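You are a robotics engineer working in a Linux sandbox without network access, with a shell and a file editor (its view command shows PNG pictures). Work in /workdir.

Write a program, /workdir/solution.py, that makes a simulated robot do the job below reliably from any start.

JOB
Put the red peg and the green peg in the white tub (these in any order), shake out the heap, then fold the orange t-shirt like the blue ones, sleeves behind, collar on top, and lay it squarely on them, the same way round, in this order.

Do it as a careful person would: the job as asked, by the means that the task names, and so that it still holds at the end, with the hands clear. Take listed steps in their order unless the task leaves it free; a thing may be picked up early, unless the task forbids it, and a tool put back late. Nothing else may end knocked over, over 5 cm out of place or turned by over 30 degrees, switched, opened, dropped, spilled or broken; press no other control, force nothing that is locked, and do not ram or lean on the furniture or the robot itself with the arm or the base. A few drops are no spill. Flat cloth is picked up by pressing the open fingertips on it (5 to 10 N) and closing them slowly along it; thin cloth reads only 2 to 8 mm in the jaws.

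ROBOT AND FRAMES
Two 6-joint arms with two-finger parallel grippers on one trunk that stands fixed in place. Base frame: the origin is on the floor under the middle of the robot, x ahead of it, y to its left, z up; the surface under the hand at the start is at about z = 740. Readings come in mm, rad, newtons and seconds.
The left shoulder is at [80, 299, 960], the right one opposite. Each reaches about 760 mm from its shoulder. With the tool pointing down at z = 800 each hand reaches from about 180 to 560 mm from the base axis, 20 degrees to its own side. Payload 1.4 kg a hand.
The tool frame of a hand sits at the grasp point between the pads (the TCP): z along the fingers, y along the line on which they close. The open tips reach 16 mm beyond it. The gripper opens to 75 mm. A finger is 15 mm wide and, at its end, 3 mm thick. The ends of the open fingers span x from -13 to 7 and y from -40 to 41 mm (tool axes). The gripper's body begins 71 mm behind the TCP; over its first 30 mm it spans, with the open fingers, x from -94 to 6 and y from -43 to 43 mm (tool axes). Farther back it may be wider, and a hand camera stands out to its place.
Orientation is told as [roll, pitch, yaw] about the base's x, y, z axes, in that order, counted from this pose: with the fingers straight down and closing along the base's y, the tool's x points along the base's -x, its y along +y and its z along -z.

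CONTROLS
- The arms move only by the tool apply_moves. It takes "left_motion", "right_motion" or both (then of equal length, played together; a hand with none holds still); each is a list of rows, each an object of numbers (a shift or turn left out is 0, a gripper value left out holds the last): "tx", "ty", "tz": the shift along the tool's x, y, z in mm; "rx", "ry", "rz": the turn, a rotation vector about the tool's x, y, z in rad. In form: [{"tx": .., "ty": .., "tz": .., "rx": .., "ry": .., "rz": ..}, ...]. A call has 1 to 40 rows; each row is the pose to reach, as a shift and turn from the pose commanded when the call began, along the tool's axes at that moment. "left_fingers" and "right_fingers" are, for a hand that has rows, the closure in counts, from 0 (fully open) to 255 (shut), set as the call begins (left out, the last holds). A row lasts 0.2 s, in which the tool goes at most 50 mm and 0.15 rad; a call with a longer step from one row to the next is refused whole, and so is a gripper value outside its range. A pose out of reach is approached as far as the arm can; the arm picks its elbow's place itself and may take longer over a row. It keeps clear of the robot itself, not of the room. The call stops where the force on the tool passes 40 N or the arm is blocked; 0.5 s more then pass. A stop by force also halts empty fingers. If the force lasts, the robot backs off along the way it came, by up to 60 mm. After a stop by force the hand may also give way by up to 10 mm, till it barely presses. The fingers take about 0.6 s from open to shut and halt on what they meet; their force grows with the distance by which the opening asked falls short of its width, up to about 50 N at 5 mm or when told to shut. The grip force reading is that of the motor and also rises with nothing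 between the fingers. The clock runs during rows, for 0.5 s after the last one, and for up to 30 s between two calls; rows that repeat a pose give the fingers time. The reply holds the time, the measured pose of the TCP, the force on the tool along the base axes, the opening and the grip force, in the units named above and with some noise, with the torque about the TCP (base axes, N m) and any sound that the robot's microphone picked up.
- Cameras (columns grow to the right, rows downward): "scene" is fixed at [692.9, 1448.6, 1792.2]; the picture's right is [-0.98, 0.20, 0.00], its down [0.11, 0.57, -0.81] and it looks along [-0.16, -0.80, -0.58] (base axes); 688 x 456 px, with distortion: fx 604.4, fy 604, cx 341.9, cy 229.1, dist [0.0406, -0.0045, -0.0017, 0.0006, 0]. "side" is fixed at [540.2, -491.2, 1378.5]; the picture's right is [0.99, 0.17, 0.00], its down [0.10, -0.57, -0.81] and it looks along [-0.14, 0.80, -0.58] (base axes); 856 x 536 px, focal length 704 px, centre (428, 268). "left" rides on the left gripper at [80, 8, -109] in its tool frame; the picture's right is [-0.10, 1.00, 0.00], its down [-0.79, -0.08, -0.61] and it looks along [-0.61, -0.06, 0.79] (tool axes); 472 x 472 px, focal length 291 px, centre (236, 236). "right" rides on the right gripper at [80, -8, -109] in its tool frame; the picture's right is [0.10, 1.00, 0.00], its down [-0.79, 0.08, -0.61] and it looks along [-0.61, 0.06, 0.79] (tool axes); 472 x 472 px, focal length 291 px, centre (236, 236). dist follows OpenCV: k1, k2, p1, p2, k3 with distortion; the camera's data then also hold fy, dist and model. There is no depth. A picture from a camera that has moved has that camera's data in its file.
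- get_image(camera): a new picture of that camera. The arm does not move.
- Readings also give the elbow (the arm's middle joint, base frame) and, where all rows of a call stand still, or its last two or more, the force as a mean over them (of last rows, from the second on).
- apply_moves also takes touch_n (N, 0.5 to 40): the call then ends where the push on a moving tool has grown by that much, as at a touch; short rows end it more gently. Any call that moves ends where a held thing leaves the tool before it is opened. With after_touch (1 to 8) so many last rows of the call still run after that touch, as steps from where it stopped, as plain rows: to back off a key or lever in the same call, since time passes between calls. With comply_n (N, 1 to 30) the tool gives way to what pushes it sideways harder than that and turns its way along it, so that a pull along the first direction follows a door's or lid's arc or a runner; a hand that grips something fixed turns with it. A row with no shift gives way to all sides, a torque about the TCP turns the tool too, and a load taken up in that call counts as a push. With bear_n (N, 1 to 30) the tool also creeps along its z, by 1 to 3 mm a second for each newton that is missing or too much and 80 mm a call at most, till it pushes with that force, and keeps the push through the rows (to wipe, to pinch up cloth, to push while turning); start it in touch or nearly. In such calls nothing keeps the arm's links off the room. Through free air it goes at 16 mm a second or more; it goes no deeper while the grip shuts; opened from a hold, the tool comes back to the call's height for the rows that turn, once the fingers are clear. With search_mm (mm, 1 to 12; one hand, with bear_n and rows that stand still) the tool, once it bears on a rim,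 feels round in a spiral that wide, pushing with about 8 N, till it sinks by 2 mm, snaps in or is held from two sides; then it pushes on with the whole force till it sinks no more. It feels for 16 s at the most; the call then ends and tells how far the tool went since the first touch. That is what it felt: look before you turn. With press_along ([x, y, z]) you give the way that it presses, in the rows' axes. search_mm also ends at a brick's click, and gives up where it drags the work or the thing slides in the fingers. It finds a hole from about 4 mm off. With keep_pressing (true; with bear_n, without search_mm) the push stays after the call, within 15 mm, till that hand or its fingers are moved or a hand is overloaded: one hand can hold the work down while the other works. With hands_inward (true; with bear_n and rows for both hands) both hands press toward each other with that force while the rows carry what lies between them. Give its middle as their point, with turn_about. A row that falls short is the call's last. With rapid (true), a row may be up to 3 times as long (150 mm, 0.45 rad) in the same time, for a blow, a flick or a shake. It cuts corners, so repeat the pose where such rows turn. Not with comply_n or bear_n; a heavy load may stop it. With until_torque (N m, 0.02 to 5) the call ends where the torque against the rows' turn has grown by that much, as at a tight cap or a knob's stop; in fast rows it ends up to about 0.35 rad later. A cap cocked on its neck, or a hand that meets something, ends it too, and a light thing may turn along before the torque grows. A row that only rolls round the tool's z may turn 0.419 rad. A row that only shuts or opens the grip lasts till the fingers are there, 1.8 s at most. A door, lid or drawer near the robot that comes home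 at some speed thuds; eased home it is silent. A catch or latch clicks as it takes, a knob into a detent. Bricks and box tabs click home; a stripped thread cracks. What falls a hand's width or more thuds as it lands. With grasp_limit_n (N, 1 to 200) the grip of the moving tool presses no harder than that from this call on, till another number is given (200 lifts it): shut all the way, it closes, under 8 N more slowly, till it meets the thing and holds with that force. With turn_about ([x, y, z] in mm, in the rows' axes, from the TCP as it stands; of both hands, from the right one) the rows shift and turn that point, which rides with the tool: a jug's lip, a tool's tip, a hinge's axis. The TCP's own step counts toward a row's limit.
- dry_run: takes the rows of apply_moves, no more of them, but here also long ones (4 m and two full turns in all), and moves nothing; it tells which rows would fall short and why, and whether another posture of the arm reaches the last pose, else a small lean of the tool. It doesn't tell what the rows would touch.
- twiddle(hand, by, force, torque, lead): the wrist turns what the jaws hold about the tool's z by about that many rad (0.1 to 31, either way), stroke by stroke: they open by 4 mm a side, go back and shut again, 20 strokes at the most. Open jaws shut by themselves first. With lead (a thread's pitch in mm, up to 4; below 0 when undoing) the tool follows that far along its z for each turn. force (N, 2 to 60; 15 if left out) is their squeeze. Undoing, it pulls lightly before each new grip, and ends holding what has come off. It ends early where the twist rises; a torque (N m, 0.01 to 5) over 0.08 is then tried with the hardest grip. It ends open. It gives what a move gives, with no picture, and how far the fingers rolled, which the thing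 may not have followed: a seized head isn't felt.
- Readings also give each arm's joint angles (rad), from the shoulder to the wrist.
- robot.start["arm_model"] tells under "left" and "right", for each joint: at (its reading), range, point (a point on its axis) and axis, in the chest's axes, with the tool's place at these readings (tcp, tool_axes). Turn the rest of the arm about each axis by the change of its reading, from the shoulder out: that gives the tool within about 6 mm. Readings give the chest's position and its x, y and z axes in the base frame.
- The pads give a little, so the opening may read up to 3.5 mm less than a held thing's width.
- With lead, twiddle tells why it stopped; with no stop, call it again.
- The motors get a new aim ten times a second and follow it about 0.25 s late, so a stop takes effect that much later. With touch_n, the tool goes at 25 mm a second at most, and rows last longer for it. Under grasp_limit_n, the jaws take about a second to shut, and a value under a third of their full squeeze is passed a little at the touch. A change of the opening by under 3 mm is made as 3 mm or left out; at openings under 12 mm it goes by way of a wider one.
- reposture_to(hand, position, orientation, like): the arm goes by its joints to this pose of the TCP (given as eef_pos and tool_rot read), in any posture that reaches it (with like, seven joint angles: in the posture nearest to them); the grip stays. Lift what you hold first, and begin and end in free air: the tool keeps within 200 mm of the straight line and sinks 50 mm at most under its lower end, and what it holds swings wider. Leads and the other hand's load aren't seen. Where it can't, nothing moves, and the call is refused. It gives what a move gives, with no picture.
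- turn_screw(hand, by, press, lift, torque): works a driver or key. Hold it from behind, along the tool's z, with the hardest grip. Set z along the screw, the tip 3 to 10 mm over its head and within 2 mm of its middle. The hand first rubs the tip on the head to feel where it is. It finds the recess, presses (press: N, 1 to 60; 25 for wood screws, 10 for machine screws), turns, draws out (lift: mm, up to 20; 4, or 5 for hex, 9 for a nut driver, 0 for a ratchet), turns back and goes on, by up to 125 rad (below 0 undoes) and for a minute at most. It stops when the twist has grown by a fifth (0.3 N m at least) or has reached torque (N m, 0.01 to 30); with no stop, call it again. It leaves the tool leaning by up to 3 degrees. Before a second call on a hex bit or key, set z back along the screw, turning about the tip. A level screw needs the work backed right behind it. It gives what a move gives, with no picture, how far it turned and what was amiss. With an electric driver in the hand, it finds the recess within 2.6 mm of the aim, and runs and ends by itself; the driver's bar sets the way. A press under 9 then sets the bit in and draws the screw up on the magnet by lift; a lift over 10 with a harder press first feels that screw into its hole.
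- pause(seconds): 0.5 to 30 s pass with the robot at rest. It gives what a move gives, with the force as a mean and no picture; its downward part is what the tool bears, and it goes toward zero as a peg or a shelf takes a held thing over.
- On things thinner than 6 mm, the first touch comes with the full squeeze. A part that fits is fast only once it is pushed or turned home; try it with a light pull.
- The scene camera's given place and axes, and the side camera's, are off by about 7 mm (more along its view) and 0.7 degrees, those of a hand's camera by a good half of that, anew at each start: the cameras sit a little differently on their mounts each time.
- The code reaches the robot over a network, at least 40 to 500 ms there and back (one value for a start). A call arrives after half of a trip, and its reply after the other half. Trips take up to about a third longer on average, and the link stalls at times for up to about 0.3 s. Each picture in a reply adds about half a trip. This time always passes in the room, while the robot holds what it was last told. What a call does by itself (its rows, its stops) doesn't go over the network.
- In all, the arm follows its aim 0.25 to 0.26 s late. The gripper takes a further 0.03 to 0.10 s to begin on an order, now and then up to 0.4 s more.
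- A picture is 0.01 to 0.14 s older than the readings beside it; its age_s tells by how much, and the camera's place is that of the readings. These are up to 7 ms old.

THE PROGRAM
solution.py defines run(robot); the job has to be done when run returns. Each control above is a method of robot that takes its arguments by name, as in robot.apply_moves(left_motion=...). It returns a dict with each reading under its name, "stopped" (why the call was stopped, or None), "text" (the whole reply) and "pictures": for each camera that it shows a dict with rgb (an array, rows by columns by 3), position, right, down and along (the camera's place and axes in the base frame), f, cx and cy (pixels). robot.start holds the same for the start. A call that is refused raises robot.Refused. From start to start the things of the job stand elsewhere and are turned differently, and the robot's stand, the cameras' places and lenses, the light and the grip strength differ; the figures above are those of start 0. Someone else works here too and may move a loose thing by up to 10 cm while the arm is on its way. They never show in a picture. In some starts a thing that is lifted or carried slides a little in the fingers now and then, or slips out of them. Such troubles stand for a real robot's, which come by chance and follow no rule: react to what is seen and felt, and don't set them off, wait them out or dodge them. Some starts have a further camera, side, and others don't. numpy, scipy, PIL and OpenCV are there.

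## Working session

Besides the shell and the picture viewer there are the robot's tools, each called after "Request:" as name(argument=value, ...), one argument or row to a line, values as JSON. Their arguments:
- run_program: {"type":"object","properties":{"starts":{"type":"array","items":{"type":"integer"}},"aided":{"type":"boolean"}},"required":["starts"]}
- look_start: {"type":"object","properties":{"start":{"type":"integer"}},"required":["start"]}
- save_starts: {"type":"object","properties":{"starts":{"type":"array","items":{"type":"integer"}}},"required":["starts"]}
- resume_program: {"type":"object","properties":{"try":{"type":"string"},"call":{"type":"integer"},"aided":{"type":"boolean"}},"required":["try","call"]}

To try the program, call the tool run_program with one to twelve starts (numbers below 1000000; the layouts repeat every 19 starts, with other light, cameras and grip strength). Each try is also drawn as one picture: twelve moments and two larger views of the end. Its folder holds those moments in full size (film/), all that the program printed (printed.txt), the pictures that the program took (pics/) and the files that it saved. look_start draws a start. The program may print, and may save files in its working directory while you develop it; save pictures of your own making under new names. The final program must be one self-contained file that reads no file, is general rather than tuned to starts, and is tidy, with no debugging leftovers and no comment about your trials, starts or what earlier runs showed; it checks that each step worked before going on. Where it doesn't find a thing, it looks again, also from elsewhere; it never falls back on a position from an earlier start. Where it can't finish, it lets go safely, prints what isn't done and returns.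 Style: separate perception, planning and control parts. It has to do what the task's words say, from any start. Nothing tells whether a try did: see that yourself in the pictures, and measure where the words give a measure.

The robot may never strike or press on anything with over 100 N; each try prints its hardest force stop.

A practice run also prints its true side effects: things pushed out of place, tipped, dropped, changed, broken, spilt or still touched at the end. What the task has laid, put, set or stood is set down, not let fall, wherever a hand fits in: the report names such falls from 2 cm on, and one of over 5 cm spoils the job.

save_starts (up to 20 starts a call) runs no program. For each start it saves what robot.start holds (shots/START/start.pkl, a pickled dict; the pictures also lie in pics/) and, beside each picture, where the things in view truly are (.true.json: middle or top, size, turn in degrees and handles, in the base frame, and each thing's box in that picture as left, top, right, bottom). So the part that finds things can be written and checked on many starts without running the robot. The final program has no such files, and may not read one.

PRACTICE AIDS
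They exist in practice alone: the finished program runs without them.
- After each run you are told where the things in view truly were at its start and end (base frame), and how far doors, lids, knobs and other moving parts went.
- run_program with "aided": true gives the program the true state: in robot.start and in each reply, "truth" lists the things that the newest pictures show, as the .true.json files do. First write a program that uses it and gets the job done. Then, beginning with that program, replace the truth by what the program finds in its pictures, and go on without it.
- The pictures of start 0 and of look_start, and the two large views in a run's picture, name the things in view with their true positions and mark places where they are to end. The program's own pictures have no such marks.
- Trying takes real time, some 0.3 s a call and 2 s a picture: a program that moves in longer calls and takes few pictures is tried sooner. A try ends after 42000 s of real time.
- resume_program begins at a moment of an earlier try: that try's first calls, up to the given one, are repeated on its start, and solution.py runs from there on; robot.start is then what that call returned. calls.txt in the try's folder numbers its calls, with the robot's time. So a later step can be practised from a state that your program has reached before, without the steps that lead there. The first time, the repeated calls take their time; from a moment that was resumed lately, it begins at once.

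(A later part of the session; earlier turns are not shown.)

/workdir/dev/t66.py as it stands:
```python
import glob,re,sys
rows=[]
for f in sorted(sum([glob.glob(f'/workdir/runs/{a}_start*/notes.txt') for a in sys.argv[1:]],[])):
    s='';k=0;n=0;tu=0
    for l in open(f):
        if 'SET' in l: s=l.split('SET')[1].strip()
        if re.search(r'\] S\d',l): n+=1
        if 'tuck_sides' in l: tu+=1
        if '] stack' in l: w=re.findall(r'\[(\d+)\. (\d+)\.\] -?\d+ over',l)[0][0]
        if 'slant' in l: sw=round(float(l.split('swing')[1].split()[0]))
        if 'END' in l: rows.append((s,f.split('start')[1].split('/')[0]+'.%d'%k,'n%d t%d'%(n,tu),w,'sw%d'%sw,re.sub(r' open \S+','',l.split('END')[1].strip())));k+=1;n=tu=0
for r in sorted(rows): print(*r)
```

```bash
cd /workdir && cat src/a_head.py src/f_cloth.py src/g_shirt.py src/n_moves.py
```

```text
import collections
import contextlib
import functools
import itertools
import re

import cv2
import numpy as np
from scipy import ndimage, optimize
from scipy.spatial.transform import Rotation

HANDS = ("left", "right")
SIDE = {"left": 1.0, "right": -1.0}
OTHER = {"left": "right", "right": "left"}
UP = np.array([0.0, 0.0, 1.0])
TOOL_DOWN = np.diag([-1.0, 1.0, -1.0])
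Spot = collections.namedtuple("Spot", "middle heading")


def vec(*values):
    return np.array(values, float)


def unit(v):
    return np.asarray(v, float) / (np.linalg.norm(v) + 1e-12)


def turn(rotvec):
    return cv2.Rodrigues(np.asarray(rotvec, float))[0]


def rotvec_of(matrix):
    return Rotation.from_matrix(matrix).as_rotvec()


def wrap(angle):
    return (angle + np.pi) % (2 * np.pi) - np.pi


def heading_of(v):
    return np.arctan2(v[1], v[0])


def toward(heading):
    return vec(np.cos(heading), np.sin(heading))


def blend(at, marks, rows):
    """Rows interpolated between those given at the marks."""
    return np.stack([np.interp(at, marks, column) for column in np.transpose(rows)], -1)


# ---------------------------------------------------------------- perception: outlines of garments
PILE_Z = TABLE_Z + 42
COLLAR_RISE, ROUNDED_SIDES = 22.0, 14.0


class Frame:
    """Axes on the table: u across a garment, v from its collar toward its other end."""

    def __init__(self, origin, angle):
        self.origin, self.angle, self.axes = origin, angle, flat_turn(angle)
        self.collar_heading = angle - np.pi / 2

    def place(self, uv):
        return self.origin + np.asarray(uv, float) @ self.axes.T

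    def local(self, places):
        return (places - self.origin) @ self.axes


class Patch(Frame):
    """A rectangle, with its origin in the middle."""

    def __init__(self, middle, angle, size):
        super().__init__(middle, angle)
        self.middle, self.size = middle, size

    def corners(self):
        return self.place(self.size / 2 * np.array(list(itertools.product((-1, 1), repeat=2))))

    def outside(self, places):
        """How far places lie beyond its sides; negative inside."""
        return (np.abs(self.local(places)) - self.size / 2).max(-1)


class Cloth:
    """A garment from above. A place counts as covered where no picture shows anything else there."""

    def __init__(self, views, blue=False, z=TABLE_Z + 5):
        self.grid = grid = Grid((120, 900), (-640, 500), 2.0, z)
        self.views, self.z = views, z
        marks = np.zeros((*grid.shape, 4), bool)
        for view in views:
            colours = view.colours()
            fabric = colours.blue if blue else colours.orange | colours.yellow
            foreign = ~fabric & (colours.rg < -0.04) & (colours.light > 45)
            gripper = grow(view.hidden, 14) & grow(colours.light < 75, 3)
            layers = np.dstack([fabric, ~fabric & colours.clear & ~gripper, colours.yellow, foreign & ~gripper])
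            marks |= view.sample(layers & ~view.hidden[..., None], grid.points) > 0.5
        shown, bare, printed, foreign = np.moveaxis(marks, -1, 0)
        parts = blobs(shrink(grow(shrink(shown & ~bare, 1), 3), 2), 1000)
        if not parts:
            raise Trouble("the blue pile is not in view" if blue else "the orange t-shirt is not in view")
        self.outline = grid.to_table(outline_of(parts[0]))
        self.mask = grid.fill(self.outline)
        self.soft = blur(self.mask, 2)
        self.area = self.mask.sum() * grid.step ** 2
        self.places = grid.to_table(pixels_of(self.mask))
        self.middle = self.places.mean(0)
        self.outline_seen = float(grid.read(grow(bare, 3), self.outline).mean())
        prints = blobs(grow(printed & shrink(self.mask, 2), 4), 250)
        self.print_place = grid.to_table(pixels_of(prints[0] & printed).mean(0)) if prints else None
        self.near_things = grow(shrink(foreign & ~self.mask, 2), 22)

    def covers(self, places):
        return self.grid.read(self.mask, places) > 0.5

    def is_clear(self, place):
        """Whether a pinch there keeps off other things."""
        return self.grid.read(self.near_things, [place])[0] < 0.5

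    def extent(self, frame, u):
        """Where the cloth begins and ends along a line of the frame."""
        across, along = frame.local(self.places).T
        along = along[np.abs(across - u) < 6]
        return (along.min(), along.max()) if len(along) else (0.0, 0.0)

    def tip_at(self, place):
        """A place on the outline, with the heading in which the cloth sticks out there."""
        return Spot(place, heading_of(place - self.places[np.linalg.norm(self.places - place, axis=1) < 45].mean(0)))

    def farthest_from(self, place):
        return self.tip_at(self.outline[np.linalg.norm(self.outline - place, axis=1).argmax()])

    def corners(self):
        """The outline's corners, each with the share of its surroundings that is cloth; the sharpest first."""
        shares = self.grid.read((blur(self.mask, 5) + blur(self.mask, 12)) / 2, self.outline)
        found = []
        while shares.min() < 0.43:
            place = self.outline[shares.argmin()]
            found.append((self.tip_at(place), float(shares.min())))
            shares[np.linalg.norm(self.outline - place, axis=1) < 50] = 1
        return found

    def near_side(self):
        """The straight line that fits the side toward the robot: a place on it and the heading into the cloth."""
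        headings = np.radians(np.arange(-30.0, 31.0, 2.0))
        ways = np.stack([np.cos(headings), np.sin(headings)])
        levels = np.percentile(self.places[::7] @ ways, 2.5, axis=0) - 5
        best = (self.middle @ ways - levels).argmin()
        return Spot(ways[:, best] * levels[best], headings[best])


class Box(Patch):
    """The rectangle along the sides of a folded garment."""

    def __init__(self, cloth, collar_heading):
        angles = collar_heading + np.pi / 2 + np.radians(np.arange(-30.0, 30.1, 0.5))
        turned = cloth.outline @ flat_turn(angles)
        low, high = np.percentile(turned, [8, 92], axis=1)
        inside = np.minimum(np.abs(turned - low[:, None]), np.abs(turned - high[:, None])).min(-1)
        best = np.minimum(inside, 12).mean(1).argmin()
        low[best, 1] = np.percentile(turned[best, :, 1], 1.5)
        super().__init__(flat_turn(angles[best]) @ (low[best] + high[best]) / 2, angles[best], high[best] - low[best])
        self.overhang = self.outside(cloth.outline).max()
        self.filled = cloth.area / self.size.prod()


def find_pile(views):
    """The pile's top. Its collar end is the one that the neckline and the sloping shoulders leave emptier."""
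    try:
        cloth = Cloth(views, blue=True, z=PILE_Z - 6)
    except Trouble:
        return None
    _, (width, length), degrees = cv2.minAreaRect(cloth.outline.astype(np.float32))
    box = Box(cloth, np.radians(degrees + 90 * (length > width)))
    if cloth.outline_seen < 0.85 or box.size.min() < 140 or box.size.max() > 290:
        return None
    v = box.local(cloth.places)[:, 1]
    if (v < v.min() + 16).sum() > (v > v.max() - 16).sum():
        box = Box(cloth, box.collar_heading + np.pi)
    return Patch(box.place((0, -COLLAR_RISE / 2)), box.angle, box.size + (ROUNDED_SIDES, COLLAR_RISE - 4))


# ---------------------------------------------------------------- perception: how the shirt lies
# The pattern of the flat shirt: u runs across it from its middle, v from the collar to the hem.
HALF_PATTERN = np.array([(0, 12), (54, 0), (68, 12), (139, 45), (243, 122), (192, 195), (155, 182), (152, 425)], float)
PATTERN = np.vstack([HALF_PATTERN, HALF_PATTERN[:0:-1] * (-1, 1)])
CUFF, HEM, SLEEVE_TOP = HALF_PATTERN[4], HALF_PATTERN[7], vec(182, 77)
PATTERN_MIDDLE, PRINT_PLACE = vec(0, 205), vec(0, 186)
PATTERN_GRID = Grid((-400, 400), (-200, 600), 2.0, 0.0)
PATTERN_MASK = PATTERN_GRID.fill(PATTERN)
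PATTERN_DEPTH = 2 * (ndimage.distance_transform_edt(PATTERN_MASK) - ndimage.distance_transform_edt(~PATTERN_MASK))
PATTERN_POINTS = PATTERN_GRID.to_table(pixels_of(PATTERN_MASK[::5, ::5]) * 5)
PATTERN_RIM = PATTERN_GRID.to_table(outline_of(PATTERN_MASK))


class Layout(Frame):
    """The pattern on the table, folded once: what would lie before the crease is turned over it."""

    def __init__(self, origin, angle, crease, misfit):
        super().__init__(origin, angle)
        self.crease, self.misfit, self.is_known = crease, misfit, misfit < 0.25

    def beyond(self, place):
        return (place - self.crease.middle) @ toward(self.crease.heading)

    def mirrored(self, place):
        return place - 2 * self.beyond(place) * toward(self.crease.heading)

    def place_folded(self, uv):
        place = self.place(uv)
        return place if self.beyond(place) > 0 else self.mirrored(place)

    def part_at(self, place):
        """The point of the pattern's rim that lies at a place on the outline, and whether it lies there alone."""
        layers = self.local(np.array([place, self.mirrored(place)]))
        depths = PATTERN_GRID.read(PATTERN_DEPTH, layers)
        uv = layers[depths.argmax()]
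        alone = depths.max() < 45 and (depths.min() < -25 or self.beyond(place) < 40)
        return PATTERN_RIM[np.linalg.norm(PATTERN_RIM - uv, axis=1).argmin()], alone

    def front_up(self, cloth):
        """Whether the front of the part that is not turned over looks up."""
        return (cloth.print_place is not None) == (self.beyond(self.place(PRINT_PLACE)) > 0)


def near_side(frame):
    """The sign of u on the side toward the robot."""
    return -1 if frame.axes[0, 0] > 0 else 1


def align(cloth, frame):
    """The frame in which the flat pattern follows the outline and the print best, leaving out the near sleeve."""
    u, v = frame.local(cloth.outline[::3]).T
    outline = cloth.outline[::3][(near_side(frame) * u < 110) | (v > 260)]

    def misses(change):
        rim = PATTERN_GRID.read(PATTERN_DEPTH, moved(change).local(outline))
        return np.r_[rim, [moved(change).local(cloth.print_place)[0]] * 30]

    def moved(change):
        angle = frame.angle + change[2] / 200
        return Frame(frame.place(PATTERN_MIDDLE) + change[:2] - flat_turn(angle) @ PATTERN_MIDDLE, angle)

    change = np.zeros(3)
    for scale in np.linspace(25, 5, 20):
        miss = misses(change)
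        trust = 1 / np.sqrt(1 + (miss / scale) ** 2)
        slopes = np.stack([misses(change + step) - misses(change - step) for step in 2 * np.eye(3)], 1) / 4
        change -= np.linalg.lstsq(slopes * trust[:, None], miss * trust, rcond=None)[0]
    return moved(change)


def open_frame(cloth, layout):
    """The shirt's frame if it lies open and front up, with one side toward the robot."""
    if cloth.print_place is None or layout.misfit > 0.3:
        return None
    frame = align(cloth, layout)
    body = PATTERN_POINTS[np.abs(PATTERN_POINTS[:, 0]) < 125]
    top, bottom = cloth.extent(frame, 85 * near_side(frame))
    stray = PATTERN_GRID.read(PATTERN_DEPTH, frame.local(cloth.places)) < -20
    marks = [(-85, 44), (-50, 28), (0, 40), (50, 28), (85, 44), (132 * near_side(frame), bottom - 24)]
    checks = (abs(frame.axes[0, 0]) > 0.7, cloth.covers(frame.place(body)).mean() > 0.88, stray.mean() < 0.04,
              np.linalg.norm((frame.local(cloth.print_place) - PRINT_PLACE) / (28, 55)) < 1, 365 < bottom - top < 425,
              cloth.covers(frame.place(marks)).all())
    return frame if all(checks) else None


def seams(cloth, places):
    """How much a raster of places on the cloth looks like thin dark lines, from -1 to 1."""
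    points = np.dstack([places, np.full(places.shape[:2], cloth.z)])
    lines, sights = np.zeros((2, *places.shape[:2]))
    for view in cloth.views:
        inside = shrink(view.sample(view.colours().orange & ~view.hidden, points) > 0.5, 2)
        shade = view.sample(np.log(view.rgb[..., 1] + 4.0), points) * inside
        wide, narrow = (blur(shade, sigma) / (blur(inside, sigma) + 1e-4) for sigma in (2.0, 0.8))
        lines += np.clip((wide - narrow) / 0.02, -1, 1) * inside
        sights += inside
    return blur(lines / np.maximum(sights, 1), 0.7)


def find_collar(cloth, box):
    """How far the U of the collar's seam lies beside the middle of a box's end, and how clearly it shows."""
    step = 1.5
    u, v = np.arange(-105, 105, step), np.arange(-15, 85, step)
    lines = seams(cloth, box.place(np.dstack(np.meshgrid(u, v - box.size[1] / 2))))
    across = np.arange(-51, 51.1, step)
    found = []
    for depth, slope in itertools.product(range(10, 42, 2), np.linspace(-0.25, 0.25, 11)):
        kernel = np.zeros((42, len(across)), np.float32)
        rise = depth * (0.7 * (across / 51) ** 2 + 0.3 * (across / 51) ** 4) + slope * across
        kernel[np.round(38 - rise / step).astype(int), np.arange(len(across))] = 1 / len(across)
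        scores = cv2.filter2D(lines, -1, kernel, anchor=(len(across) // 2, 38), borderType=cv2.BORDER_CONSTANT)
        _, clarity, _, (column, _) = cv2.minMaxLoc(scores[v > 30])
        found.append((clarity - 0.3 * abs(slope), u[column]))
    return max(found)[::-1]


def neat_strip(cloth, collar_heading):
    """The shirt's box if it lies straight and front up, with both sides tucked behind."""
    box = Box(cloth, collar_heading)
    if cloth.print_place is None:
        return None
    off = box.local(cloth.print_place) + (0, box.size[1] / 2) - PRINT_PLACE
    checks = (150 < box.size[0] < 200, 400 < box.size[1] < 455, box.filled > 0.88, box.overhang < 22,
              np.all(np.abs(off) < 28), abs(find_collar(cloth, box)[0]) < 20)
    return box if all(checks) else None


def packet_flaws(cloth, pile):
    """The ways in which the folded shirt differs from the pile's, each as a share of what is still neat."""
    box, uv = Box(cloth, pile.collar_heading), pile.local(cloth.outline)
    low, high = np.percentile(uv, [1, 99], axis=0)
    off_middle, clarity = find_collar(cloth, box)
    return {"edges": np.abs(np.r_[-low, high] - np.tile(pile.size / 2, 2)).max() / 25,
            "size": np.abs(high - low - pile.size).max() / 25,
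            "outline": box.overhang / 15,
            "corners": (1 - cloth.area / np.prod(high - low)) / 0.22,
            "middle": abs(off_middle) / 25,
            "front": 0.3 / max(clarity, 0.1) + (cloth.print_place is None)}


def packet_top(view, pile):
    """The level of the folded shirt's highest part, in a picture taken from beside it at about that level."""
    for part in blobs(shrink(view.colours().orange & ~view.hidden, 1), 300)[:1]:
        x, y, z = (view.local_rays(pixels_of(part)) @ view.axes).T
        return view.position[2] + np.linalg.norm(pile.middle - view.position[:2]) * (z / np.hypot(x, y)).max()
    return np.inf


class FoldedShapes:
    """The outlines that one fold gives the pattern, as coarse rasters along (s) and across (t) the crease."""

    STEP, SLEEVE_WEIGHT, SURPLUS_WEIGHT = 10.0, 0.3, 2.0
    S, T = np.arange(-300.0, 301.0, STEP), np.arange(STEP / 2, 540.0, STEP)
    ANGLES, DEPTHS = np.radians(np.arange(0.0, 360.0, 6.0)), np.arange(0.0, 271.0, STEP)
    SHIFTS = np.arange(-70.0, 71.0, STEP)

    def __init__(self):
        sleeves = np.abs(PATTERN_GRID.points[..., 0]) > HEM[0]
        images = blur(PATTERN_MASK, 2), blur((PATTERN_DEPTH > 8) * np.where(sleeves, self.SLEEVE_WEIGHT, 1), 2)
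        across = np.arange(-self.T[-1] - self.DEPTHS[-1], self.T[-1] + 1, self.STEP)
        raster = np.stack(np.meshgrid(across, self.S, indexing="ij"), -1)
        rows = [np.searchsorted(across, side * self.T - self.DEPTHS[:, None] - 1) for side in (1, -1)]
        kernels, totals = [], []
        for angle in self.ANGLES:
            uv = PATTERN_MIDDLE + raster @ flat_turn(angle).T
            covers, weights = (np.maximum(*PATTERN_GRID.read(image, uv)[rows, :]) for image in images)
            kernels.append(weights + self.SURPLUS_WEIGHT * covers)
            totals.append(weights.sum((1, 2)))
        self.totals = np.ravel(totals)
        self.kernels = np.reshape(kernels, (len(self.totals), -1))
        prints = (PRINT_PLACE - PATTERN_MIDDLE) @ flat_turn(self.ANGLES)
        self.print_t = np.abs(prints[:, :1] + self.DEPTHS).ravel()
        self.print_s = np.repeat(prints[:, 1], len(self.DEPTHS))

    def fit(self, cloth):
        """The layout that explains the cloth best; its misfit is the share of the area that stays unexplained."""
        crease = cloth.near_side()
        axes = flat_turn(crease.heading)
        start = crease.middle + axes[:, 1] * ((cloth.middle - crease.middle) @ axes[:, 1])
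        shift, t, s = np.meshgrid(self.SHIFTS, self.T, self.S, indexing="ij")
        seen = cloth.grid.read(cloth.soft, start + np.stack([t, s + shift], -1) @ axes.T).reshape(len(shift), -1)
        misfit = (self.totals[:, None] - self.kernels @ seen.T) * self.STEP ** 2 / cloth.area + self.SURPLUS_WEIGHT
        if cloth.print_place is not None:
            t, s = (cloth.print_place - start) @ axes
            off = np.hypot(self.print_t[:, None] - t, self.print_s[:, None] + self.SHIFTS - s)
            misfit += np.clip(off - 25, 0, 80) / 300
        i, j, k = np.unravel_index(misfit.argmin(), (len(self.ANGLES), len(self.DEPTHS), len(self.SHIFTS)))
        angle = crease.heading - self.ANGLES[i]
        middle = start + axes @ (self.DEPTHS[j], self.SHIFTS[k])
        return Layout(middle - flat_turn(angle) @ PATTERN_MIDDLE, angle, crease, float(misfit.min()))


# ---------------------------------------------------------------- planning: where to take the shirt and how to move it
PINCH_OPENING, PINCH_INSET = 44.0, 12.0
LAY_START_X, LAY_END_X, SHAKE_X, TRAIL_X, STRIP_X = 725.0, 298.0, 470.0, 400.0, 480.0
SHAKE_HEIGHT, SHAKE_STROKE = 510.0, 95.0
Grip = collections.namedtuple("Grip", "tip part")


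def over(place, height):
    return vec(*place, TABLE_Z + height)


def pinch_goal(tip, inset, slack=np.pi / 2, height=0.0):
    return Goal(over(tip.middle - inset * toward(tip.heading), height + 1), tip.heading, slack)


def cross(a, b):
    return a[..., 0] * b[..., 1] - a[..., 1] * b[..., 0]


def is_sideways(a, b):
    return a[0] * b[0] > 100 ** 2 and abs(a[1] - b[1]) > 150


def opening_value(a, b):
    """How well the shirt hangs open between two points of its pattern."""
    along = (PATTERN_POINTS - a) @ unit(b - a)
    below = (cross(unit(b - a), PATTERN_POINTS - a) > 0).mean()
    beside = ((along < -20) | (along > np.linalg.norm(b - a) + 20)).mean()
    return max(below, 1 - below) - 0.6 * beside + 0.3 * is_sideways(a, b)


def holds_on(cloth, layout, pile):
    """Places on the outline by which to take the shirt, each with a cost."""
    holds = cloth.corners()[:8]
    for side in (1, -1) if layout.is_known else ():
        distances = np.linalg.norm(cloth.outline - layout.place_folded(SLEEVE_TOP * (side, 1)), axis=1)
        if distances.min() < 18:
            holds.append((cloth.tip_at(cloth.outline[distances.argmin()]), 0.27))
    return [(tip, cost) for tip, cost in holds if cloth.is_clear(tip.middle) and pile.outside(tip.middle) > 25]


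def first_holds(cloth, pile):
    """Pinches by which one hand can lift the shirt: on the pile if it lies there, or else at its corners."""
    if cloth.covers([pile.middle])[0]:
        places = pile.place([(-50, -55), (50, -55), (-50, 60), (50, 60), (0, 0)])
        return [pinch_goal(Spot(place, pile.angle), 0, height=PILE_Z - TABLE_Z + 4) for place in places[cloth.covers(places)]]
    tips = [tip for tip, _ in cloth.corners()] + [cloth.farthest_from(place) for place in (vec(900, 0), pile.middle)]
    tips.sort(key=lambda tip: not cloth.is_clear(tip.middle))
    return [pinch_goal(tip, PINCH_INSET, 1.0) for tip in tips if pile.outside(tip.middle) > 40]


def grip_choices(cloth, layout, pile):
    """A hold for each hand by which to lift the shirt, the most promising choices first."""
    ranked = []
    for (a, cost_a), (b, cost_b) in itertools.permutations(holds_on(cloth, layout, pile), 2):
        apart = a.middle - b.middle
        if np.linalg.norm(apart) < 130 or unit(apart)[1] < -0.4:
            continue
        if layout.is_known:
            (part_a, alone_a), (part_b, alone_b) = layout.part_at(a.middle), layout.part_at(b.middle)
            value = opening_value(part_a, part_b) + 0.25 * (int(alone_a) + int(alone_b)) - 0.8 * (cost_a + cost_b)
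            keeps_face = cross(part_b - part_a, PATTERN_MIDDLE - part_a) > 0
            value += 0.2 * (layout.front_up(cloth) == keeps_face) + (a.middle[0] + b.middle[0]) / 8000
            value -= 0.4 * (max(layout.beyond(a.middle), layout.beyond(b.middle)) < 80)
        else:
            part_a = part_b = None
            far = max(layout.beyond(a.middle), layout.beyond(b.middle))
            value = (np.linalg.norm(apart) + 1.5 * far) / 500 - 2 * (cost_a + cost_b)
        ranked.append((value + 0.05 * unit(apart)[1], {"left": Grip(a, part_a), "right": Grip(b, part_b)}))
    return [grips for _, grips in sorted(ranked, key=lambda entry: -entry[0])]


class Spread:
    """The shirt is held up between both hands, shaken, and drawn onto the table toward the robot."""

    def __init__(self, grips, lane):
        self.tips = {hand: grip.tip for hand, grip in grips.items()}
        left, right = (grips[hand].part for hand in HANDS)
        self.span, self.centre, self.leads = 455.0, lane, dict.fromkeys(HANDS, 0.0)
        if left is not None:
            self.span = np.linalg.norm(left - right) - 40
            self.centre -= (PATTERN_MIDDLE - (left + right) / 2) @ unit(left - right)
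        if left is not None and is_sideways(left, right):
            self.leads = {hand: np.clip(SIDE[hand] * (abs(left[0]) - abs(right[0])), 0, 56) for hand in HANDS}
            self.span = abs(left[1] - right[1]) - 25
            self.centre = lane - (PATTERN_MIDDLE - (left + right) / 2)[1] * np.sign(left[1] - right[1])
        swing = wrap(np.pi / 2 - heading_of(self.tips["left"].middle - self.tips["right"].middle))
        self.jaws = {hand: np.pi * round((tip.heading + swing) / np.pi) for hand, tip in self.tips.items()}

    def goal(self, hand, x, height, sway):
        return Goal(over((x, self.centre + SIDE[hand] * self.span / 2), height), self.jaws[hand], 1.6, sway=sway, care=6)

    def lifting(self, hand):
        """Half way up, the top and the bottom of the shake."""
        tip = self.tips[hand]
        top, low = (self.goal(hand, SHAKE_X, SHAKE_HEIGHT + self.leads[hand] - dip, 0.75) for dip in (0, SHAKE_STROKE))
        place = 0.6 * tip.middle + 0.4 * top.point[:2]
        return [Goal(over(place, 220), 0.6 * tip.heading + 0.4 * top.jaw, 1.6, sway=0.5), top, low]

    def laying(self, hand):
        lead = self.leads[hand]
        return [self.goal(hand, LAY_START_X, 410 + lead, 1.5), self.goal(hand, 540, 220 + lead, 0.5),
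                self.goal(hand, 395 - 0.4 * lead, 80 + 0.7 * lead, 0.25), self.goal(hand, LAY_END_X - lead, 20, 0.5)]


def trail_goals(hand, place, lane):
    """One hand lifts the shirt, shakes it, and draws it out along the table toward its own side."""
    side = SIDE[hand]
    points = [over(0.6 * place + 0.4 * vec(TRAIL_X, lane), 280), over((TRAIL_X + 20, lane), 590),
              over((TRAIL_X + 20, lane), 590 - SHAKE_STROKE), over((TRAIL_X, lane - 190 * side), 500),
              over((TRAIL_X, lane + 215 * side), 110)]
    return [Goal(point, natural_jaw(hand, point), 0.6) for point in points]


def strip_frames(side, pile):
    """Places for the shirt with its sides tucked in that keep off the pile, those easiest to reach first."""
    rim = list(itertools.product((-100, 100), np.linspace(-225, 225, 16)))
    for y, x, degrees in itertools.product((40, 20, 0, -20, -40), (472, 490, 455), (38, 31, 45)):
        strip = Frame(vec(x, -side * y), side * np.radians(degrees) + np.pi / 2)
        if pile.outside(strip.place(rim)).min() > 5:
            yield strip


def tuck_goals(cloth, frame, width, strip):
    """Both hands lift the shirt by the ends of its near fold line, so that the near sleeve hangs behind.

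    They lay the far sleeve down going outward, and the body over it coming back."""
    side = near_side(frame)
    u = side * (width / 2 - 2) + frame.local(cloth.print_place)[0] / 2
    top, bottom = cloth.extent(frame, u)
    ends = vec(top + 15, bottom - 14)[::side]
    outward, turned = (heading_of(-side * axes[:, 0]) for axes in (frame.axes, strip.axes))
    turned = outward + wrap(turned - outward)
    track = [(65, 300, 0), (-width / 2, 175, 0), (35 - width / 2, 145, 0), (15, 80, 0.4), (1.5 * width - 190, 22, 0.8)]
    goals = {}
    for hand, v in zip(HANDS, ends):
        place = frame.place((u, v))
        goals[hand] = [Goal(over(place, 1), outward, 0.2), Goal(over(place + (25, 0), 335), outward, 0.2, sway=0.5)]
        goals[hand] += [Goal(over(strip.place((side * across, v - ends.mean())), height), turned, 0.2, tilt, 0.5)
                        for across, height, tilt in track]
    return goals


def crease_goals(strip):
    """Pats on both folded edges of the strip, from the shoulders down."""
    places = itertools.product((strip.size[0] / 2 - 16) * vec(-1, 1), vec(72, 110, 175) - strip.size[1] / 2)
    return [Goal(over(strip.place(uv), -2), strip.collar_heading, 0.2) for uv in places]


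def smoothing_goals(pile):
    """Pats on the folded shirt, from its fold toward its collar."""
    return [Goal(over(pile.place((u, v)), PILE_Z - TABLE_Z + 1), pile.angle, 0.3)
            for v in (95, 60, 25, -10, -45) for u in (22, -22)]


def fold_goal(hand, half, frame, height, **freedom):
    """The goal of one of the hands that hold the strip side by side, about a frame's origin."""
    side = SIDE[hand]
    return Goal(over(frame.place((side * half, 0)), height), frame.collar_heading, lean=0.1 + 0.3 * side, **freedom)


def middle_goals(line, half):
    """A pinch for each hand on the line across the strip's middle."""
    return {hand: [fold_goal(hand, half, line, 1, slack=0.1)] for hand in HANDS}


class Carry:
    """Both hands lift the strip by its middle, which folds it, and lay it on the pile from the collar end on.

    The hands roll toward each other once they hold, which keeps the tucked sides from spreading. Where the left arm
    is too short to hang the strip over the far end of the pile, a swing takes it the rest of the way."""

    CLEAR, TOP, STRETCH = 238.0, PILE_Z - TABLE_Z, 768.0

    def __init__(self, line, half, target, ease):
        self.left_hand, self.ease = half * target.axes[:, 0] - BASE["left"][:2], ease
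        ahead, outward = toward(target.collar_heading), unit(target.place((0, -60)) + self.left_hand)
        tilt = np.arcsin(np.clip(ahead @ outward / 0.92, 0.3, 0.98))
        hang = target.place((0, 37 * (tilt - 0.5) - TUNE["land"]))
        far = self.drawn_in(hang, self.CLEAR, unit(ahead + outward))
        short = np.linalg.norm(hang - far)
        self.swing = np.clip(TUNE["throw"] * short, 60, 145) if short > 15 else 0.0
        start, middle = far - self.swing * unit(ahead + outward), line.origin
        stops = [(middle, 0, self.CLEAR - self.TOP, 0.25, 1), ((middle + start) / 2 - (25, 0), 0.8, self.CLEAR, tilt, 1),
                 (start, 1, self.CLEAR, tilt, 1), (far, 1, self.CLEAR - (15 if self.swing else 42), tilt, 1)]
        for v, height, share in ((-53, 157, 1), (22, 99, 0.8), (68, 50, 0.4), (TUNE["end"], 22 + ease / 2, 0)):
            stops.append((self.drawn_in(target.place((0, v)), height, outward), 1, height, 0.7 + share * (tilt - 0.7), share))
        self.goals = middle_goals(line, half)
        for (place, turned, height, tilt, share), hand in itertools.product(stops, HANDS):
            frame = Frame(place, line.angle + turned * wrap(target.angle - line.angle))
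            self.goals[hand].append(fold_goal(hand, half, frame, self.TOP + height, slack=0.6, tilt=tilt, sway=0.75,
                                              roll=TUNE["roll"] * share * SIDE[hand], twist=TUNE["twist"] * share * SIDE[hand]))

    def drawn_in(self, place, height, way):
        """A place over the pile, moved back against a way as far as the left arm's length demands."""
        places = place - np.arange(0.0, 200.0, 2.0)[:, None] * way
        lengths = np.hypot(np.linalg.norm(places + self.left_hand, axis=1) - SHOULDER_OUT, PILE_Z + height - BASE["left"][2])
        return places[np.argmax(lengths < self.STRETCH - self.ease * (1 - height / 320))]
```

```bash
cd /workdir && cat src/r_rig.py src/s_job.py src/e_things.py
```

```text
# ---------------------------------------------------------------- control: the robot
CALL_ROWS = 40
JOINT_STIFFNESS = vec(80e3, 80e3, 80e3, 10e3, 10e3, 10e3)
JOINT_STICKING = vec(0.0035, 0.009, 0.008, 0.006, 0.007, 0.006)
JOINT_BIAS = vec(0.0, 0.004, -0.002, 0.0, 0.0, 0.0)


class Rig:
    """Plays paths and takes pictures, keeping track of what each arm was last told."""

    def __init__(self, robot):
        self.robot = robot
        self.reading = robot.start
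        self.models = {hand: ArmModel(hand) for hand in HANDS}
        self.lead = {hand: np.zeros(6) for hand in HANDS}
        self.aim, self.told, self.things, self.unsure = {}, {}, {}, set()
        self.lose_track(HANDS)

    def joints(self, hand):
        return np.delete(self.reading[f"{hand}_joint angles"], 2)

    def tip(self, hand):
        return self.models[hand].pose(self.joints(hand))[0]

    def aimed_tip(self, hand):
        return self.models[hand].pose(self.aim[hand])[0]

    def jaw(self, hand):
        return heading_of(self.models[hand].pose(self.aim[hand])[1][:, 1])

    def width(self, hand):
        return self.reading[f"{hand}_width"]

    def force(self, hand):
        return vec(*self.reading[f"{hand}_force"])

    def path(self):
        return Path(self.models, self.aim)

    def reaches(self, hand, goal):
        return any(len(postures(self.models[hand], goal, flip, self.things.values())[0]) for flip in (0, np.pi))

    def try_plan(self, goals, holding=False):
        return plan(self.models, self.aim, goals, holding, tuple(self.things.values()))

    def plan(self, goals, holding=False):
        steps, _ = self.try_plan(goals, holding)
        if steps is None:
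            raise Trouble("a place is out of reach")
        return steps

    def orders(self, hand, path, first):
        """The joint angles to ask for in one call: ahead of the path by what friction and its forces take."""
        rows, lead = path.rows[hand], self.lead[hand]
        orders = [self.told[hand]]
        for index in range(first + 1, min(first + 1 + CALL_ROWS, len(rows))):
            lead[:] = np.clip(lead + 2 * (rows[index] - rows[index - 1]), -JOINT_STICKING, JOINT_STICKING)
            give = self.models[hand].slopes(rows[index]) @ path.force(hand, index) / JOINT_STIFFNESS
            order = np.clip(rows[index] + lead + JOINT_BIAS + give, JOINT_LOW + 0.018, JOINT_HIGH - 0.018)
            excess = max(row_load(hand, np.array([orders[-1], order])) / 3, 1)
            orders.append(orders[-1] + (order - orders[-1]) / excess)
        return np.array(orders)

    def send(self, orders, openings, options):
        """Makes one call. Returns the row that fell a little short and so ended it, if any did."""
        call = {f"{hand}_fingers": round(255 * (1 - min(mm / FULL_OPENING, 1))) for hand, mm in openings.items()}
        for hand, q in orders.items():
            tcp, axes = forward(hand, q)
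            steps = np.c_[(tcp[1:] - tcp[0]) @ axes[0], rotvec_of(axes[0].T @ axes[1:])]
            call[f"{hand}_motion"] = [dict(zip(("tx", "ty", "tz", "rx", "ry", "rz"), row)) for row in steps.tolist()]
            if row_load(hand, q) > 1:
                call["rapid"] = True
        try:
            self.reading = self.robot.apply_moves(**call, **options)
        except self.robot.Refused as refusal:
            raise Trouble(f"a move was refused: {refusal}") from refusal
        shortfalls = re.findall(r"\(row (\d+):.*?short by ([\d.]+) mm", self.reading["text"])
        if self.reading["stopped"] or any(float(mm) > 30 for _, mm in shortfalls):
            self.lose_track(orders)
            raise Trouble(self.reading["stopped"] or "a move fell short")
        return min((int(row) for row, _ in shortfalls), default=None)

    def play(self, path, openings=None, **options):
        """Plays a path, setting the openings (mm) as it begins."""
        openings = openings or {}
        hands = [hand for hand, rows in path.rows.items() if hand in openings or np.ptp(rows, axis=0).max() > 1e-6]
        done = 0
        while hands and done < len(path.rows["left"]) - 1:
            orders = {hand: self.orders(hand, path, done) for hand in hands}
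            short_row = self.send(orders, openings, options)
            done += short_row or len(orders[hands[0]]) - 1
            for hand in hands:
                self.aim[hand], self.told[hand] = path.rows[hand][done], orders[hand][-1]
            self.check_arrival(hands, 110)
            if short_row:
                self.lose_track(hands)

    def check_arrival(self, hands, within):
        if any(np.linalg.norm(self.tip(hand) - self.aimed_tip(hand)) > within for hand in hands):
            self.lose_track(hands)
            raise Trouble("a hand did not get to its place")

    def lose_track(self, hands):
        for hand in hands:
            self.aim[hand] = self.told[hand] = self.joints(hand)
        self.unsure.update(hands)

    def settle(self, hands=HANDS):
        """In free air, gives an arm its aim anew as an absolute pose where a stop has left it in doubt."""
        for hand in sorted(self.unsure.intersection(hands)):
            tcp, axes = forward(hand, self.told[hand])
            angles = Rotation.from_matrix(axes @ TOOL_DOWN).as_euler("xyz")
            try:
                self.reading = self.robot.reposture_to(hand=hand, position=tcp.tolist(), orientation=angles.tolist(),
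                                                       like=np.insert(self.told[hand], 2, 0).tolist())
            except self.robot.Refused:
                self.lose_track([hand])
            else:
                self.unsure.discard(hand)
                self.check_arrival([hand], 0 if self.reading["stopped"] else 30)

    def travel(self, steps, openings=None, rest=1):
        """Goes to the postures and rests there for some rows, so that a picture agrees with the readings."""
        self.play(self.path().travel(steps).wait(rest), openings)
        self.settle(steps)

    def moved(self, hand, q, shift):
        """A posture like q, with the fingertips shifted."""
        tip, axes = self.models[hand].pose(q)
        exact = self.models[hand].joints(tip + shift, axes)
        return exact[None] if joint_room(exact) > 0.02 else self.path().bent(hand, q[None], tip + shift)

    def shifted(self, shifts):
        return {hand: self.moved(hand, self.aim[hand], shift) for hand, shift in shifts.items()}

    def backed_off(self, steps, height):
        """The first of the postures, raised: along leaning fingers, or in another way where that leaves no room."""
        def room(choice):
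            both = {**self.aim, **{hand: q[0] for hand, q in zip(steps, choice)}}
            gaps = [room_gap(hand, both[hand]) for hand in steps] + [true_gap(self.models, both["left"], both["right"])]
            return np.minimum(gaps, 3).sum()

        choices = []
        for hand, q in steps.items():
            back = UP - self.models[hand].pose(q[0])[1][:, 2]
            ways = back / max(back[2], 1), UP, vec(0.25, 0, 1), vec(-0.25, 0, 1), vec(0, 0.3 * SIDE[hand], 1)
            choices.append([self.moved(hand, q[0], way * height) for way in ways])
        return dict(zip(steps, max(itertools.product(*choices), key=room)))

    def grip(self, openings, rows=1, newtons=0.0, **options):
        self.play(self.path().press(openings, newtons, rows), openings, **options)

    def look(self, camera):
        picture = self.robot.get_image(camera=camera)["pictures"][camera]
        if camera not in HANDS:
            view = View(camera, picture)
        else:
            view = self.models[camera].view(picture, self.joints(camera))
            if self.models[camera].hidden is not None:
                view.hidden = self.models[camera].hidden_at(self.width(camera))
        for hand in HANDS:
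            if hand != camera:
                view.hide(*hull_spheres(hand, self.joints(hand) + self.models[hand].offsets))
        return view


# ---------------------------------------------------------------- control: looking around, and the pegs
OVERVIEW = vec(0.8, -0.44, 1.48, 1.4, 1.9, -1.9)
OVERHEAD = vec(0.14, 0.68, 1.08, 1.31, 2.04, -1.41)
CALIBRATION_POSTURES = np.array([[0.35, 0.24, 1.44, 1.46, 1.57, 0.0], [0.54, -0.02, 2.19, 0.57, 1.72, 0.34],
                                 [0.23, 0.02, 1.25, 1.48, 1.28, 0.46], [0.39, 0.06, 1.17, 1.44, 1.47, -0.19],
                                 [0.4, 0.39, 1.28, 1.47, 1.57, -1.17], [0.55, -0.1, 1.37, 1.42, 1.75, -0.71],
                                 OVERVIEW])
OPEN = {hand: FULL_OPENING for hand in HANDS}


class Lookout:
    """Moves the hand cameras to where they see."""

    def __init__(self, rig):
        self.rig, self.first_views = rig, []

    def calibrate(self):
        rig, views = self.rig, self.first_views
        views += [rig.models[hand].view(rig.robot.start["pictures"][hand], rig.joints(hand)) for hand in HANDS]
        for postures_seen in (CALIBRATION_POSTURES, CALIBRATION_POSTURES - vec(0.15, 0, 0, 0, 0, 0)):
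            for q in postures_seen:
                rig.travel({hand: [q] for hand in HANDS}, OPEN)
                views += [rig.look(hand) for hand in HANDS]
            if Calibration(rig.models, views).run() > 0.8:
                break

    def overview(self, openings=None):
        self.rig.travel({hand: [OVERVIEW] for hand in HANDS}, openings)
        return [self.rig.look(hand) for hand in HANDS]

    def look_at(self, hand, place, distance):
        offset = CAMERA_PLACE[hand] + distance * vec(-0.29, 0, 0.957) - TIP
        goal = Goal(over(place, 0), natural_jaw(hand, place), 1.5, offset=offset)
        self.rig.travel(self.rig.plan({hand: [goal]}))
        return self.rig.look(hand)

    def look_down(self, hand, place):
        """Pictures from straight above a place, with the fingers shut and open so that they hide nothing in both."""
        rig = self.rig
        shift = place - rig.models[hand].camera_pose(OVERHEAD)[0][:2]
        rig.travel({hand: rig.moved(hand, OVERHEAD, vec(*shift, 0))}, {hand: 0}, rest=4)
        shut = rig.look(hand)
        rig.grip({hand: FULL_OPENING})
        return [shut, rig.look(hand)]

    def look_across(self, hand, place, z):
        """A picture of a place from beside it, with the camera under the hand at the level z."""
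        rig, way = self.rig, unit(vec(0.3, -SIDE[hand]))
        goal = Goal((*place - 350 * way, z), heading_of(way) + np.pi / 2, 0.2, lean=1.18, offset=CAMERA_PLACE[hand] - TIP)
        rig.travel(rig.plan({hand: [goal]}), {hand: FULL_OPENING}, rest=3)
        view = rig.look(hand)
        rig.travel({hand: [OVERVIEW]})
        return view

    def search(self, finder, what, hand, distance, hint=None):
        """Looks from one place after another until a finder's thing shows, and shows again from straight above.

        Returns the thing and that last view."""
        def guesses():
            if hint is not None:
                yield hint
            for views in (lambda: self.first_views, lambda: self.overview(), lambda: [self.rig.look("scene")]):
                found = finder(views())
                if found is not None:
                    yield found.middle
            yield from (vec(x, y * SIDE[hand]) for x in (480, 380) for y in (380, 240, 480, 100))

        for place in guesses():
            for _ in range(2):
                view = self.look_at(hand, place, distance)
                found = finder([view])
                if found is None or np.linalg.norm(found.middle - place) < 70:
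                    break
                place = found.middle
            if found is not None:
                return found, view
        raise Trouble(f"the {what} was not found")


class PegWork:
    """Sets the pegs down side by side in the tub."""

    HAND = "left"
    HOVER_Z, GRASP_Z = TABLE_Z + 85, TABLE_Z + 4
    OPENING, SLOT = 42.0, 14.0

    def __init__(self, rig, lookout):
        self.rig, self.lookout = rig, lookout
        self.tub, self.carrying = None, False

    def stow(self, colours):
        """Goes on until all the pegs are seen in the tub."""
        trouble = Trouble("a peg does not stay in the tub")
        for _ in range(10):
            try:
                if self.advance(colours):
                    return
            except Trouble as mishap:
                trouble = mishap
                self.recover()
        raise trouble

    def advance(self, colours):
        """Looks into the tub and fetches a peg that is missing there. Returns whether none was."""
        tub, view = self.lookout.search(find_tub, "tub", self.HAND, 330, self.tub)
        self.tub = tub.middle
        self.rig.things["tub"] = (self.tub, TUB_RADIUS + 20)
        seen = {colour: find_peg([view], colour) for colour in colours}
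        inside = {colour: peg for colour, peg in seen.items() if peg and np.linalg.norm(peg.middle - self.tub) < TUB_RADIUS - 8}
        missing = [colour for colour in colours if colour not in inside]
        if missing and not self.carrying:
            colour = missing[0]
            finder = functools.partial(find_peg, colour=colour)
            self.pick(colour, seen[colour] or self.lookout.search(finder, f"{colour} peg", self.HAND, 330)[0])
        if missing:
            self.place(next(iter(inside.values()), None))
        return not missing

    def holds(self):
        return 6 < self.rig.width(self.HAND) < 32

    def recover(self):
        """Takes the hand up; it keeps a peg that it still carries."""
        rig, hand = self.rig, self.HAND
        self.carrying = self.carrying and self.holds()
        with contextlib.suppress(Trouble):
            rise = rig.shifted({hand: max(self.HOVER_Z - rig.tip(hand)[2], 5) * UP})
            rig.play(rig.path().through(rise, GENTLE))
            rig.settle()
            if not self.carrying:
                rig.grip({hand: self.OPENING}, grasp_limit_n=200)

    def pick(self, colour, peg):
        rig, hand = self.rig, self.HAND
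        for _ in range(4):
            jaw = peg.heading + np.pi / 2
            steps = rig.plan({hand: [Goal((*peg.middle, z), jaw, 0.6, sway=0.17) for z in (self.HOVER_Z, self.GRASP_Z)]})
            rig.travel(steps, {hand: self.OPENING})
            before, peg = peg, find_peg([rig.look(hand)], colour)
            if peg is None:
                raise Trouble(f"the {colour} peg is no longer there")
            if np.linalg.norm(peg.middle - before.middle) < 8 and abs(np.sin(peg.heading - before.heading)) < 0.2:
                break
        down = rig.path().bent(hand, steps[hand][1:], vec(*peg.middle, self.GRASP_Z))
        rig.play(rig.path().through({hand: down}, GENTLE))
        self.level_with(self.GRASP_Z)
        rig.grip({hand: 0}, rows=5, grasp_limit_n=20)
        self.carrying = self.holds()
        if not self.carrying:
            rig.grip({hand: self.OPENING})
            raise Trouble(f"the {colour} peg was missed")
        rig.play(rig.path().through(rig.shifted({hand: 80 * UP}), STEADY))

    def place(self, neighbour):
        rig, hand = self.rig, self.HAND
        jaw = natural_jaw(hand, self.tub)
        if neighbour is not None:
            jaw = neighbour.heading + np.pi / 2
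            jaw += np.pi * (toward(jaw) @ (neighbour.middle - self.tub) > 0)
        self.tub = self.lookout.search(find_tub, "tub", hand, 300, self.tub)[0].middle
        slot = self.tub + self.SLOT * toward(jaw)
        rest = self.GRASP_Z + TUB_FLOOR
        steps = rig.plan({hand: [Goal((*slot, z), jaw, 0.6, sway=0.17) for z in (self.HOVER_Z, rest)]})
        rig.play(rig.path().travel(steps, STEADY).wait(1).through(part_of(steps, 1), GENTLE))
        if not self.holds():
            raise Trouble("the peg has left the fingers")
        self.level_with(rest)
        self.carrying = False
        rig.grip({hand: rig.width(hand) + 12}, grasp_limit_n=200)
        rig.play(rig.path().through(part_of(steps, 0, 1), GENTLE))

    def level_with(self, z):
        """Makes up for the soft joints where they have left the fingertips too high."""
        high = self.rig.tip(self.HAND)[2] - z
        if high > 2:
            self.rig.play(self.rig.path().through(self.rig.shifted({self.HAND: -min(high, 7) * UP}), GENTLE))


# ---------------------------------------------------------------- perception: pegs and tub
TUB_RADIUS, TUB_HEIGHT, TUB_FLOOR = 60.0, 45.0, 4.0


def find_peg(views, colour):
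    """The middle and heading of a peg, from the picture that shows it nearest."""
    found = []
    for view in views:
        for hull in whole_things(view, getattr(view.colours(), colour), TABLE_Z + 9, (600, 4500)):
            m = cv2.moments(hull)
            heading = np.arctan2(2 * m["mu11"], m["mu20"] - m["mu02"]) / 2
            frame = flat_turn(heading)
            low, high = (hull @ frame).min(0), (hull @ frame).max(0)
            if 55 < high[0] - low[0] < 115 and high[1] - low[1] < 52:
                middle = frame @ (low + high) / 2
                found.append((np.linalg.norm(view.position - vec(*middle, TABLE_Z)), Spot(middle, heading)))
    return min(found, key=lambda entry: entry[0])[1] if found else None


def find_tub(views):
    """The plain white disc that has table around it, from the picture that shows it best."""
    grid = Grid((200, 780), (-100, 680), 2.0, TABLE_Z + TUB_HEIGHT)
    radius = np.hypot(*np.mgrid[-38:39, -38:39]) * grid.step
    inside, ring = radius < TUB_RADIUS, (radius > TUB_RADIUS) & (radius < TUB_RADIUS + 14)

    def share(mask, kernel):
        return cv2.filter2D(mask, -1, (kernel / kernel.sum()).astype(np.float32), borderType=cv2.BORDER_CONSTANT)

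    best, found = 0.0, None
    for view in views:
        colours, free = view.colours(), ~view.hidden
        pegs = grow(colours.red | colours.green, 3)
        pale = colours.grey & (colours.light > 70) & ~pegs
        tint = np.clip(colours.rg, -0.3, 0.06) * ~pegs
        patterned = (np.abs(tint - blur(tint, 3) / (blur(~pegs, 3) + 1e-6)) > 0.03) & ~pegs
        layers = (free, pale, pegs, colours.wood & ~pale, patterned)
        seen, *inner, wood, pattern = (view.sample(mask & free, grid.points) for mask in layers)
        shown = share(seen, inside)
        white, pegged, pattern = (share(mask, inside) / (shown + 0.02) for mask in (*inner, pattern))
        framed = share(wood, ring) / (share(seen, ring) + 0.02)
        likely = (shown > 0.85) & (white > 0.45) & (white + pegged > 0.75) & (pattern < 0.11) & (framed > 0.6)
        score = (2 * (white + pegged) + framed) * likely
        if score.max() > best:
            _, best, _, pixel = cv2.minMaxLoc(score)
            found = Spot(grid.to_table(pixel), 0.0)
    return found
```

```bash
cd /workdir && grep -B4 "TROUBLE pinch" keep/040_*/notes.txt | cut -c1-190 | sed 's#keep/040_start##; s#/notes.txt##' | head -80; python3 dev/t66.py 040 | cut -c1-200
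```

```text
0 102.0 n7 t1 172 sw112 e0.25 s0.03 o0.41 c0.86 m1.02 f0.36 h0.30 | u 103 -86 f 99 -107 top 34 cuffs 28 hem 82 neck -18
0 107.1 n4 t1 164 sw145 e0.37 s0.36 o0.32 c0.82 m0.66 f0.40 h0.73 | u 103 -96 f 92 -109 top 37 cuffs 30 hem 89 neck 14
0 107.3 n12 t2 190 sw145 e0.84 s0.73 o0.34 c0.72 m0.78 f0.48 h0.62 | u 99 -94 f 80 -112 top 34 cuffs -23 hem 94 neck 4
0 115.1 n8 t1 168 sw145 e0.45 s0.19 o0.34 c1.04 m0.12 f0.36 h0.69 | u 114 -79 f 92 -113 top 36 cuffs 38 hem 89 neck 2
0 115.3 n7 t1 158 sw145 e1.14 s0.50 o0.34 c1.43 m0.96 f0.40 h0.62 | u 110 -80 f 80 -139 top 34 cuffs 91 hem 82 neck 59
0 125.1 n11 t2 175 sw128 e0.67 s0.43 o0.29 c0.85 m0.48 f0.40 h0.49 | u 92 -88 f 89 -123 top 33 cuffs 16 hem 103 neck -25
0 81.1 n8 t1 176 sw0 e0.66 s0.74 o0.54 c0.74 m0.24 f0.38 h0.65 | u 96 -113 f 103 -106 top 29 cuffs 14 hem 102 neck -1
0 82.0 n4 t1 175 sw0 e0.47 s0.93 o0.61 c0.74 m0.66 f0.37 h0.21 | u 112 -100 f 93 -111 top 32 cuffs 29 hem 161 neck -12
0 82.2 n5 t1 168 sw0 e1.03 s0.81 o0.50 c0.70 m0.54 f0.43 h0.14 | u 88 -116 f 101 -107 top 32 cuffs 15 hem 87 neck -0
0 84.0 n7 t1 169 sw60 e0.36 s0.25 o0.33 c0.59 m0.72 f0.36 h0.77 | u 91 -92 f 109 -99 top 36 cuffs 82 hem 109 neck 9
0 84.2 n5 t1 166 sw60 e0.33 s0.22 o0.38 c0.63 m0.42 f0.39 h0.55 | u 87 -98 f 99 -111 top 32 cuffs 68 hem 112 neck -1
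0 85.1 n13 t2 168 sw0 e0.28 s0.32 o0.34 c0.82 m0.06 f0.38 h0.41 | u 94 -93 f 111 -96 top 33 cuffs 51 hem 97 neck 1
0 90.0 n7 t1 174 sw0 e0.16 s0.16 o0.31 c0.76 m0.24 f0.36 h0.43 | u 104 -80 f 99 -107 top 35 cuffs 44 hem 82 neck -8
0 90.2 n7 t1 178 sw0 e0.44 s0.64 o0.35 c1.01 m1.32 f0.38 h0.65 | u 104 -95 f 98 -104 top 38 cuffs -5 hem 104 neck 27
0 91.1 n5 t1 171 sw0 e0.44 s0.64 o0.42 c1.16 m0.84 f0.49 h0.44 | u 110 -95 f 105 -117 top 37 cuffs 36 hem 25 neck 2
0 92.0 n8 t1 162 sw76 e0.82 s0.45 o0.52 c0.94 m0.42 f0.39 h0.35 | u 88 -116 f 106 -100 top 33 cuffs 71 hem 137 neck -22
0 92.2 n5 t1 174 sw68 e0.64 s0.23 o0.33 c0.72 m0.72 f0.39 h0.32 | u 83 -117 f 96 -108 top 33 cuffs 23 hem 71 neck -35
0 93.1 n8 t1 176 sw60 e0.57 s0.34 o0.33 c0.76 m0.54 f0.37 h0.35 | u 90 -107 f 99 -105 top 30 cuffs 3 hem 118 neck 1
1 107.0 n4 t1 175 sw145 e0.14 s0.08 o0.31 c0.66 m0.78 f0.40 h0.65 | u 93 -85 f 102 -112 top 37 cuffs 78 hem 126 neck -10
1 107.2 n6 t1 174 sw145 e0.51 s0.43 o0.29 c0.70 m0.12 f0.46 h0.72 | u 95 -81 f 93 -112 top 36 cuffs 32 hem 108 neck -1
1 115.0 n5 t1 168 sw145 e0.67 s0.18 o0.34 c1.01 m0.90 f0.39 h0.44 | u 92 -77 f 92 -117 top 31 cuffs 51 hem 93 neck 37
1 115.2 n5 t1 167 sw145 e1.01 s0.76 o0.51 c1.06 m0.48 f0.45 h1.03 | u 96 -70 f 77 -113 top 43 cuffs 78 hem 143 neck 16
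1 125.0 n4 t1 175 sw128 e0.68 s1.02 o1.15 c1.03 m0.84 f0.36 h0.42 | u 107 -99 f 100 -114 top 28 cuffs 90 hem 134 neck -25
1 125.2 n9 t1 160 sw145 e0.63 s0.59 o0.47 c0.97 m0.54 f0.39 h0.39 | u 108 -91 f 93 -122 top 31 cuffs 80 hem 107 neck 19
1 81.0 n7 t1 161 sw0 e0.39 s0.10 o0.53 c0.76 m0.36 f0.37 h0.77 | u 99 -82 f 106 -103 top 35 cuffs 96 hem 58 neck 13
1 81.2 n9 t1 170 sw0 e0.46 s0.34 o0.51 c0.83 m0.30 f0.38 h0.70 | u 105 -83 f 113 -103 top 33 cuffs 56 hem 106 neck 10
1 82.1 n6 t1 158 sw0 e0.52 s0.68 o0.27 c0.89 m0.24 f0.40 h0.10 | u 101 -100 f 116 -113 top 31 cuffs 26 hem 162 neck -7
1 82.3 n9 t1 159 sw0 e0.31 s0.15 o0.39 c0.71 m0.30 f0.41 h0.28 | u 104 -77 f 117 -110 top 35 cuffs 49 hem 124 neck 6
1 84.1 n7 t1 170 sw60 e0.18 s0.23 o0.48 c0.65 m1.02 f0.37 h0.75 | u 96 -90 f 99 -103 top 35 cuffs 89 hem 110 neck 18
1 85.0 n12 t1 162 sw0 e0.47 s0.53 o0.45 c0.85 m0.36 f0.42 h0.38 | u 87 -96 f 95 -106 top 35 cuffs 79 hem 69 neck -17
1 90.1 n8 t1 180 sw0 e0.37 s0.20 o0.27 c0.73 m0.06 f0.39 h0.38 | u 107 -77 f 105 -99 top 34 cuffs 51 hem 119 neck 7
1 91.0 n10 t2 188 sw0 e0.24 s0.29 o0.46 c0.81 m0.72 f0.37 h0.45 | u 99 -91 f 110 -95 top 31 cuffs 43 hem 88 neck 4
1 91.2 n11 t1 173 sw0 e0.51 s0.76 o0.69 c0.99 m0.60 f0.40 h0.55 | u 111 -101 f 111 -97 top 33 cuffs 17 hem 106 neck 23
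1 92.1 n6 t1 171 sw72 e0.28 s0.09 o0.43 c0.82 m0.24 f0.41 h0.59 | u 89 -82 f 109 -97 top 36 cuffs 56 hem 109 neck -16
1 92.3 n6 t1 173 sw68 e0.74 s0.34 o0.28 c0.91 m0.24 f0.38 h0.36 | u 88 -118 f 108 -104 top 32 cuffs -2 hem 94 neck -23
1 93.0 n18 t1 171 sw60 e0.47 s0.15 o0.32 c0.65 m0.54 f0.42 h0.49 | u 82 -102 f 112 -100 top 34 cuffs 53 hem 75 neck -13grep: keep/040_*/notes.txt: No such file or directory
```

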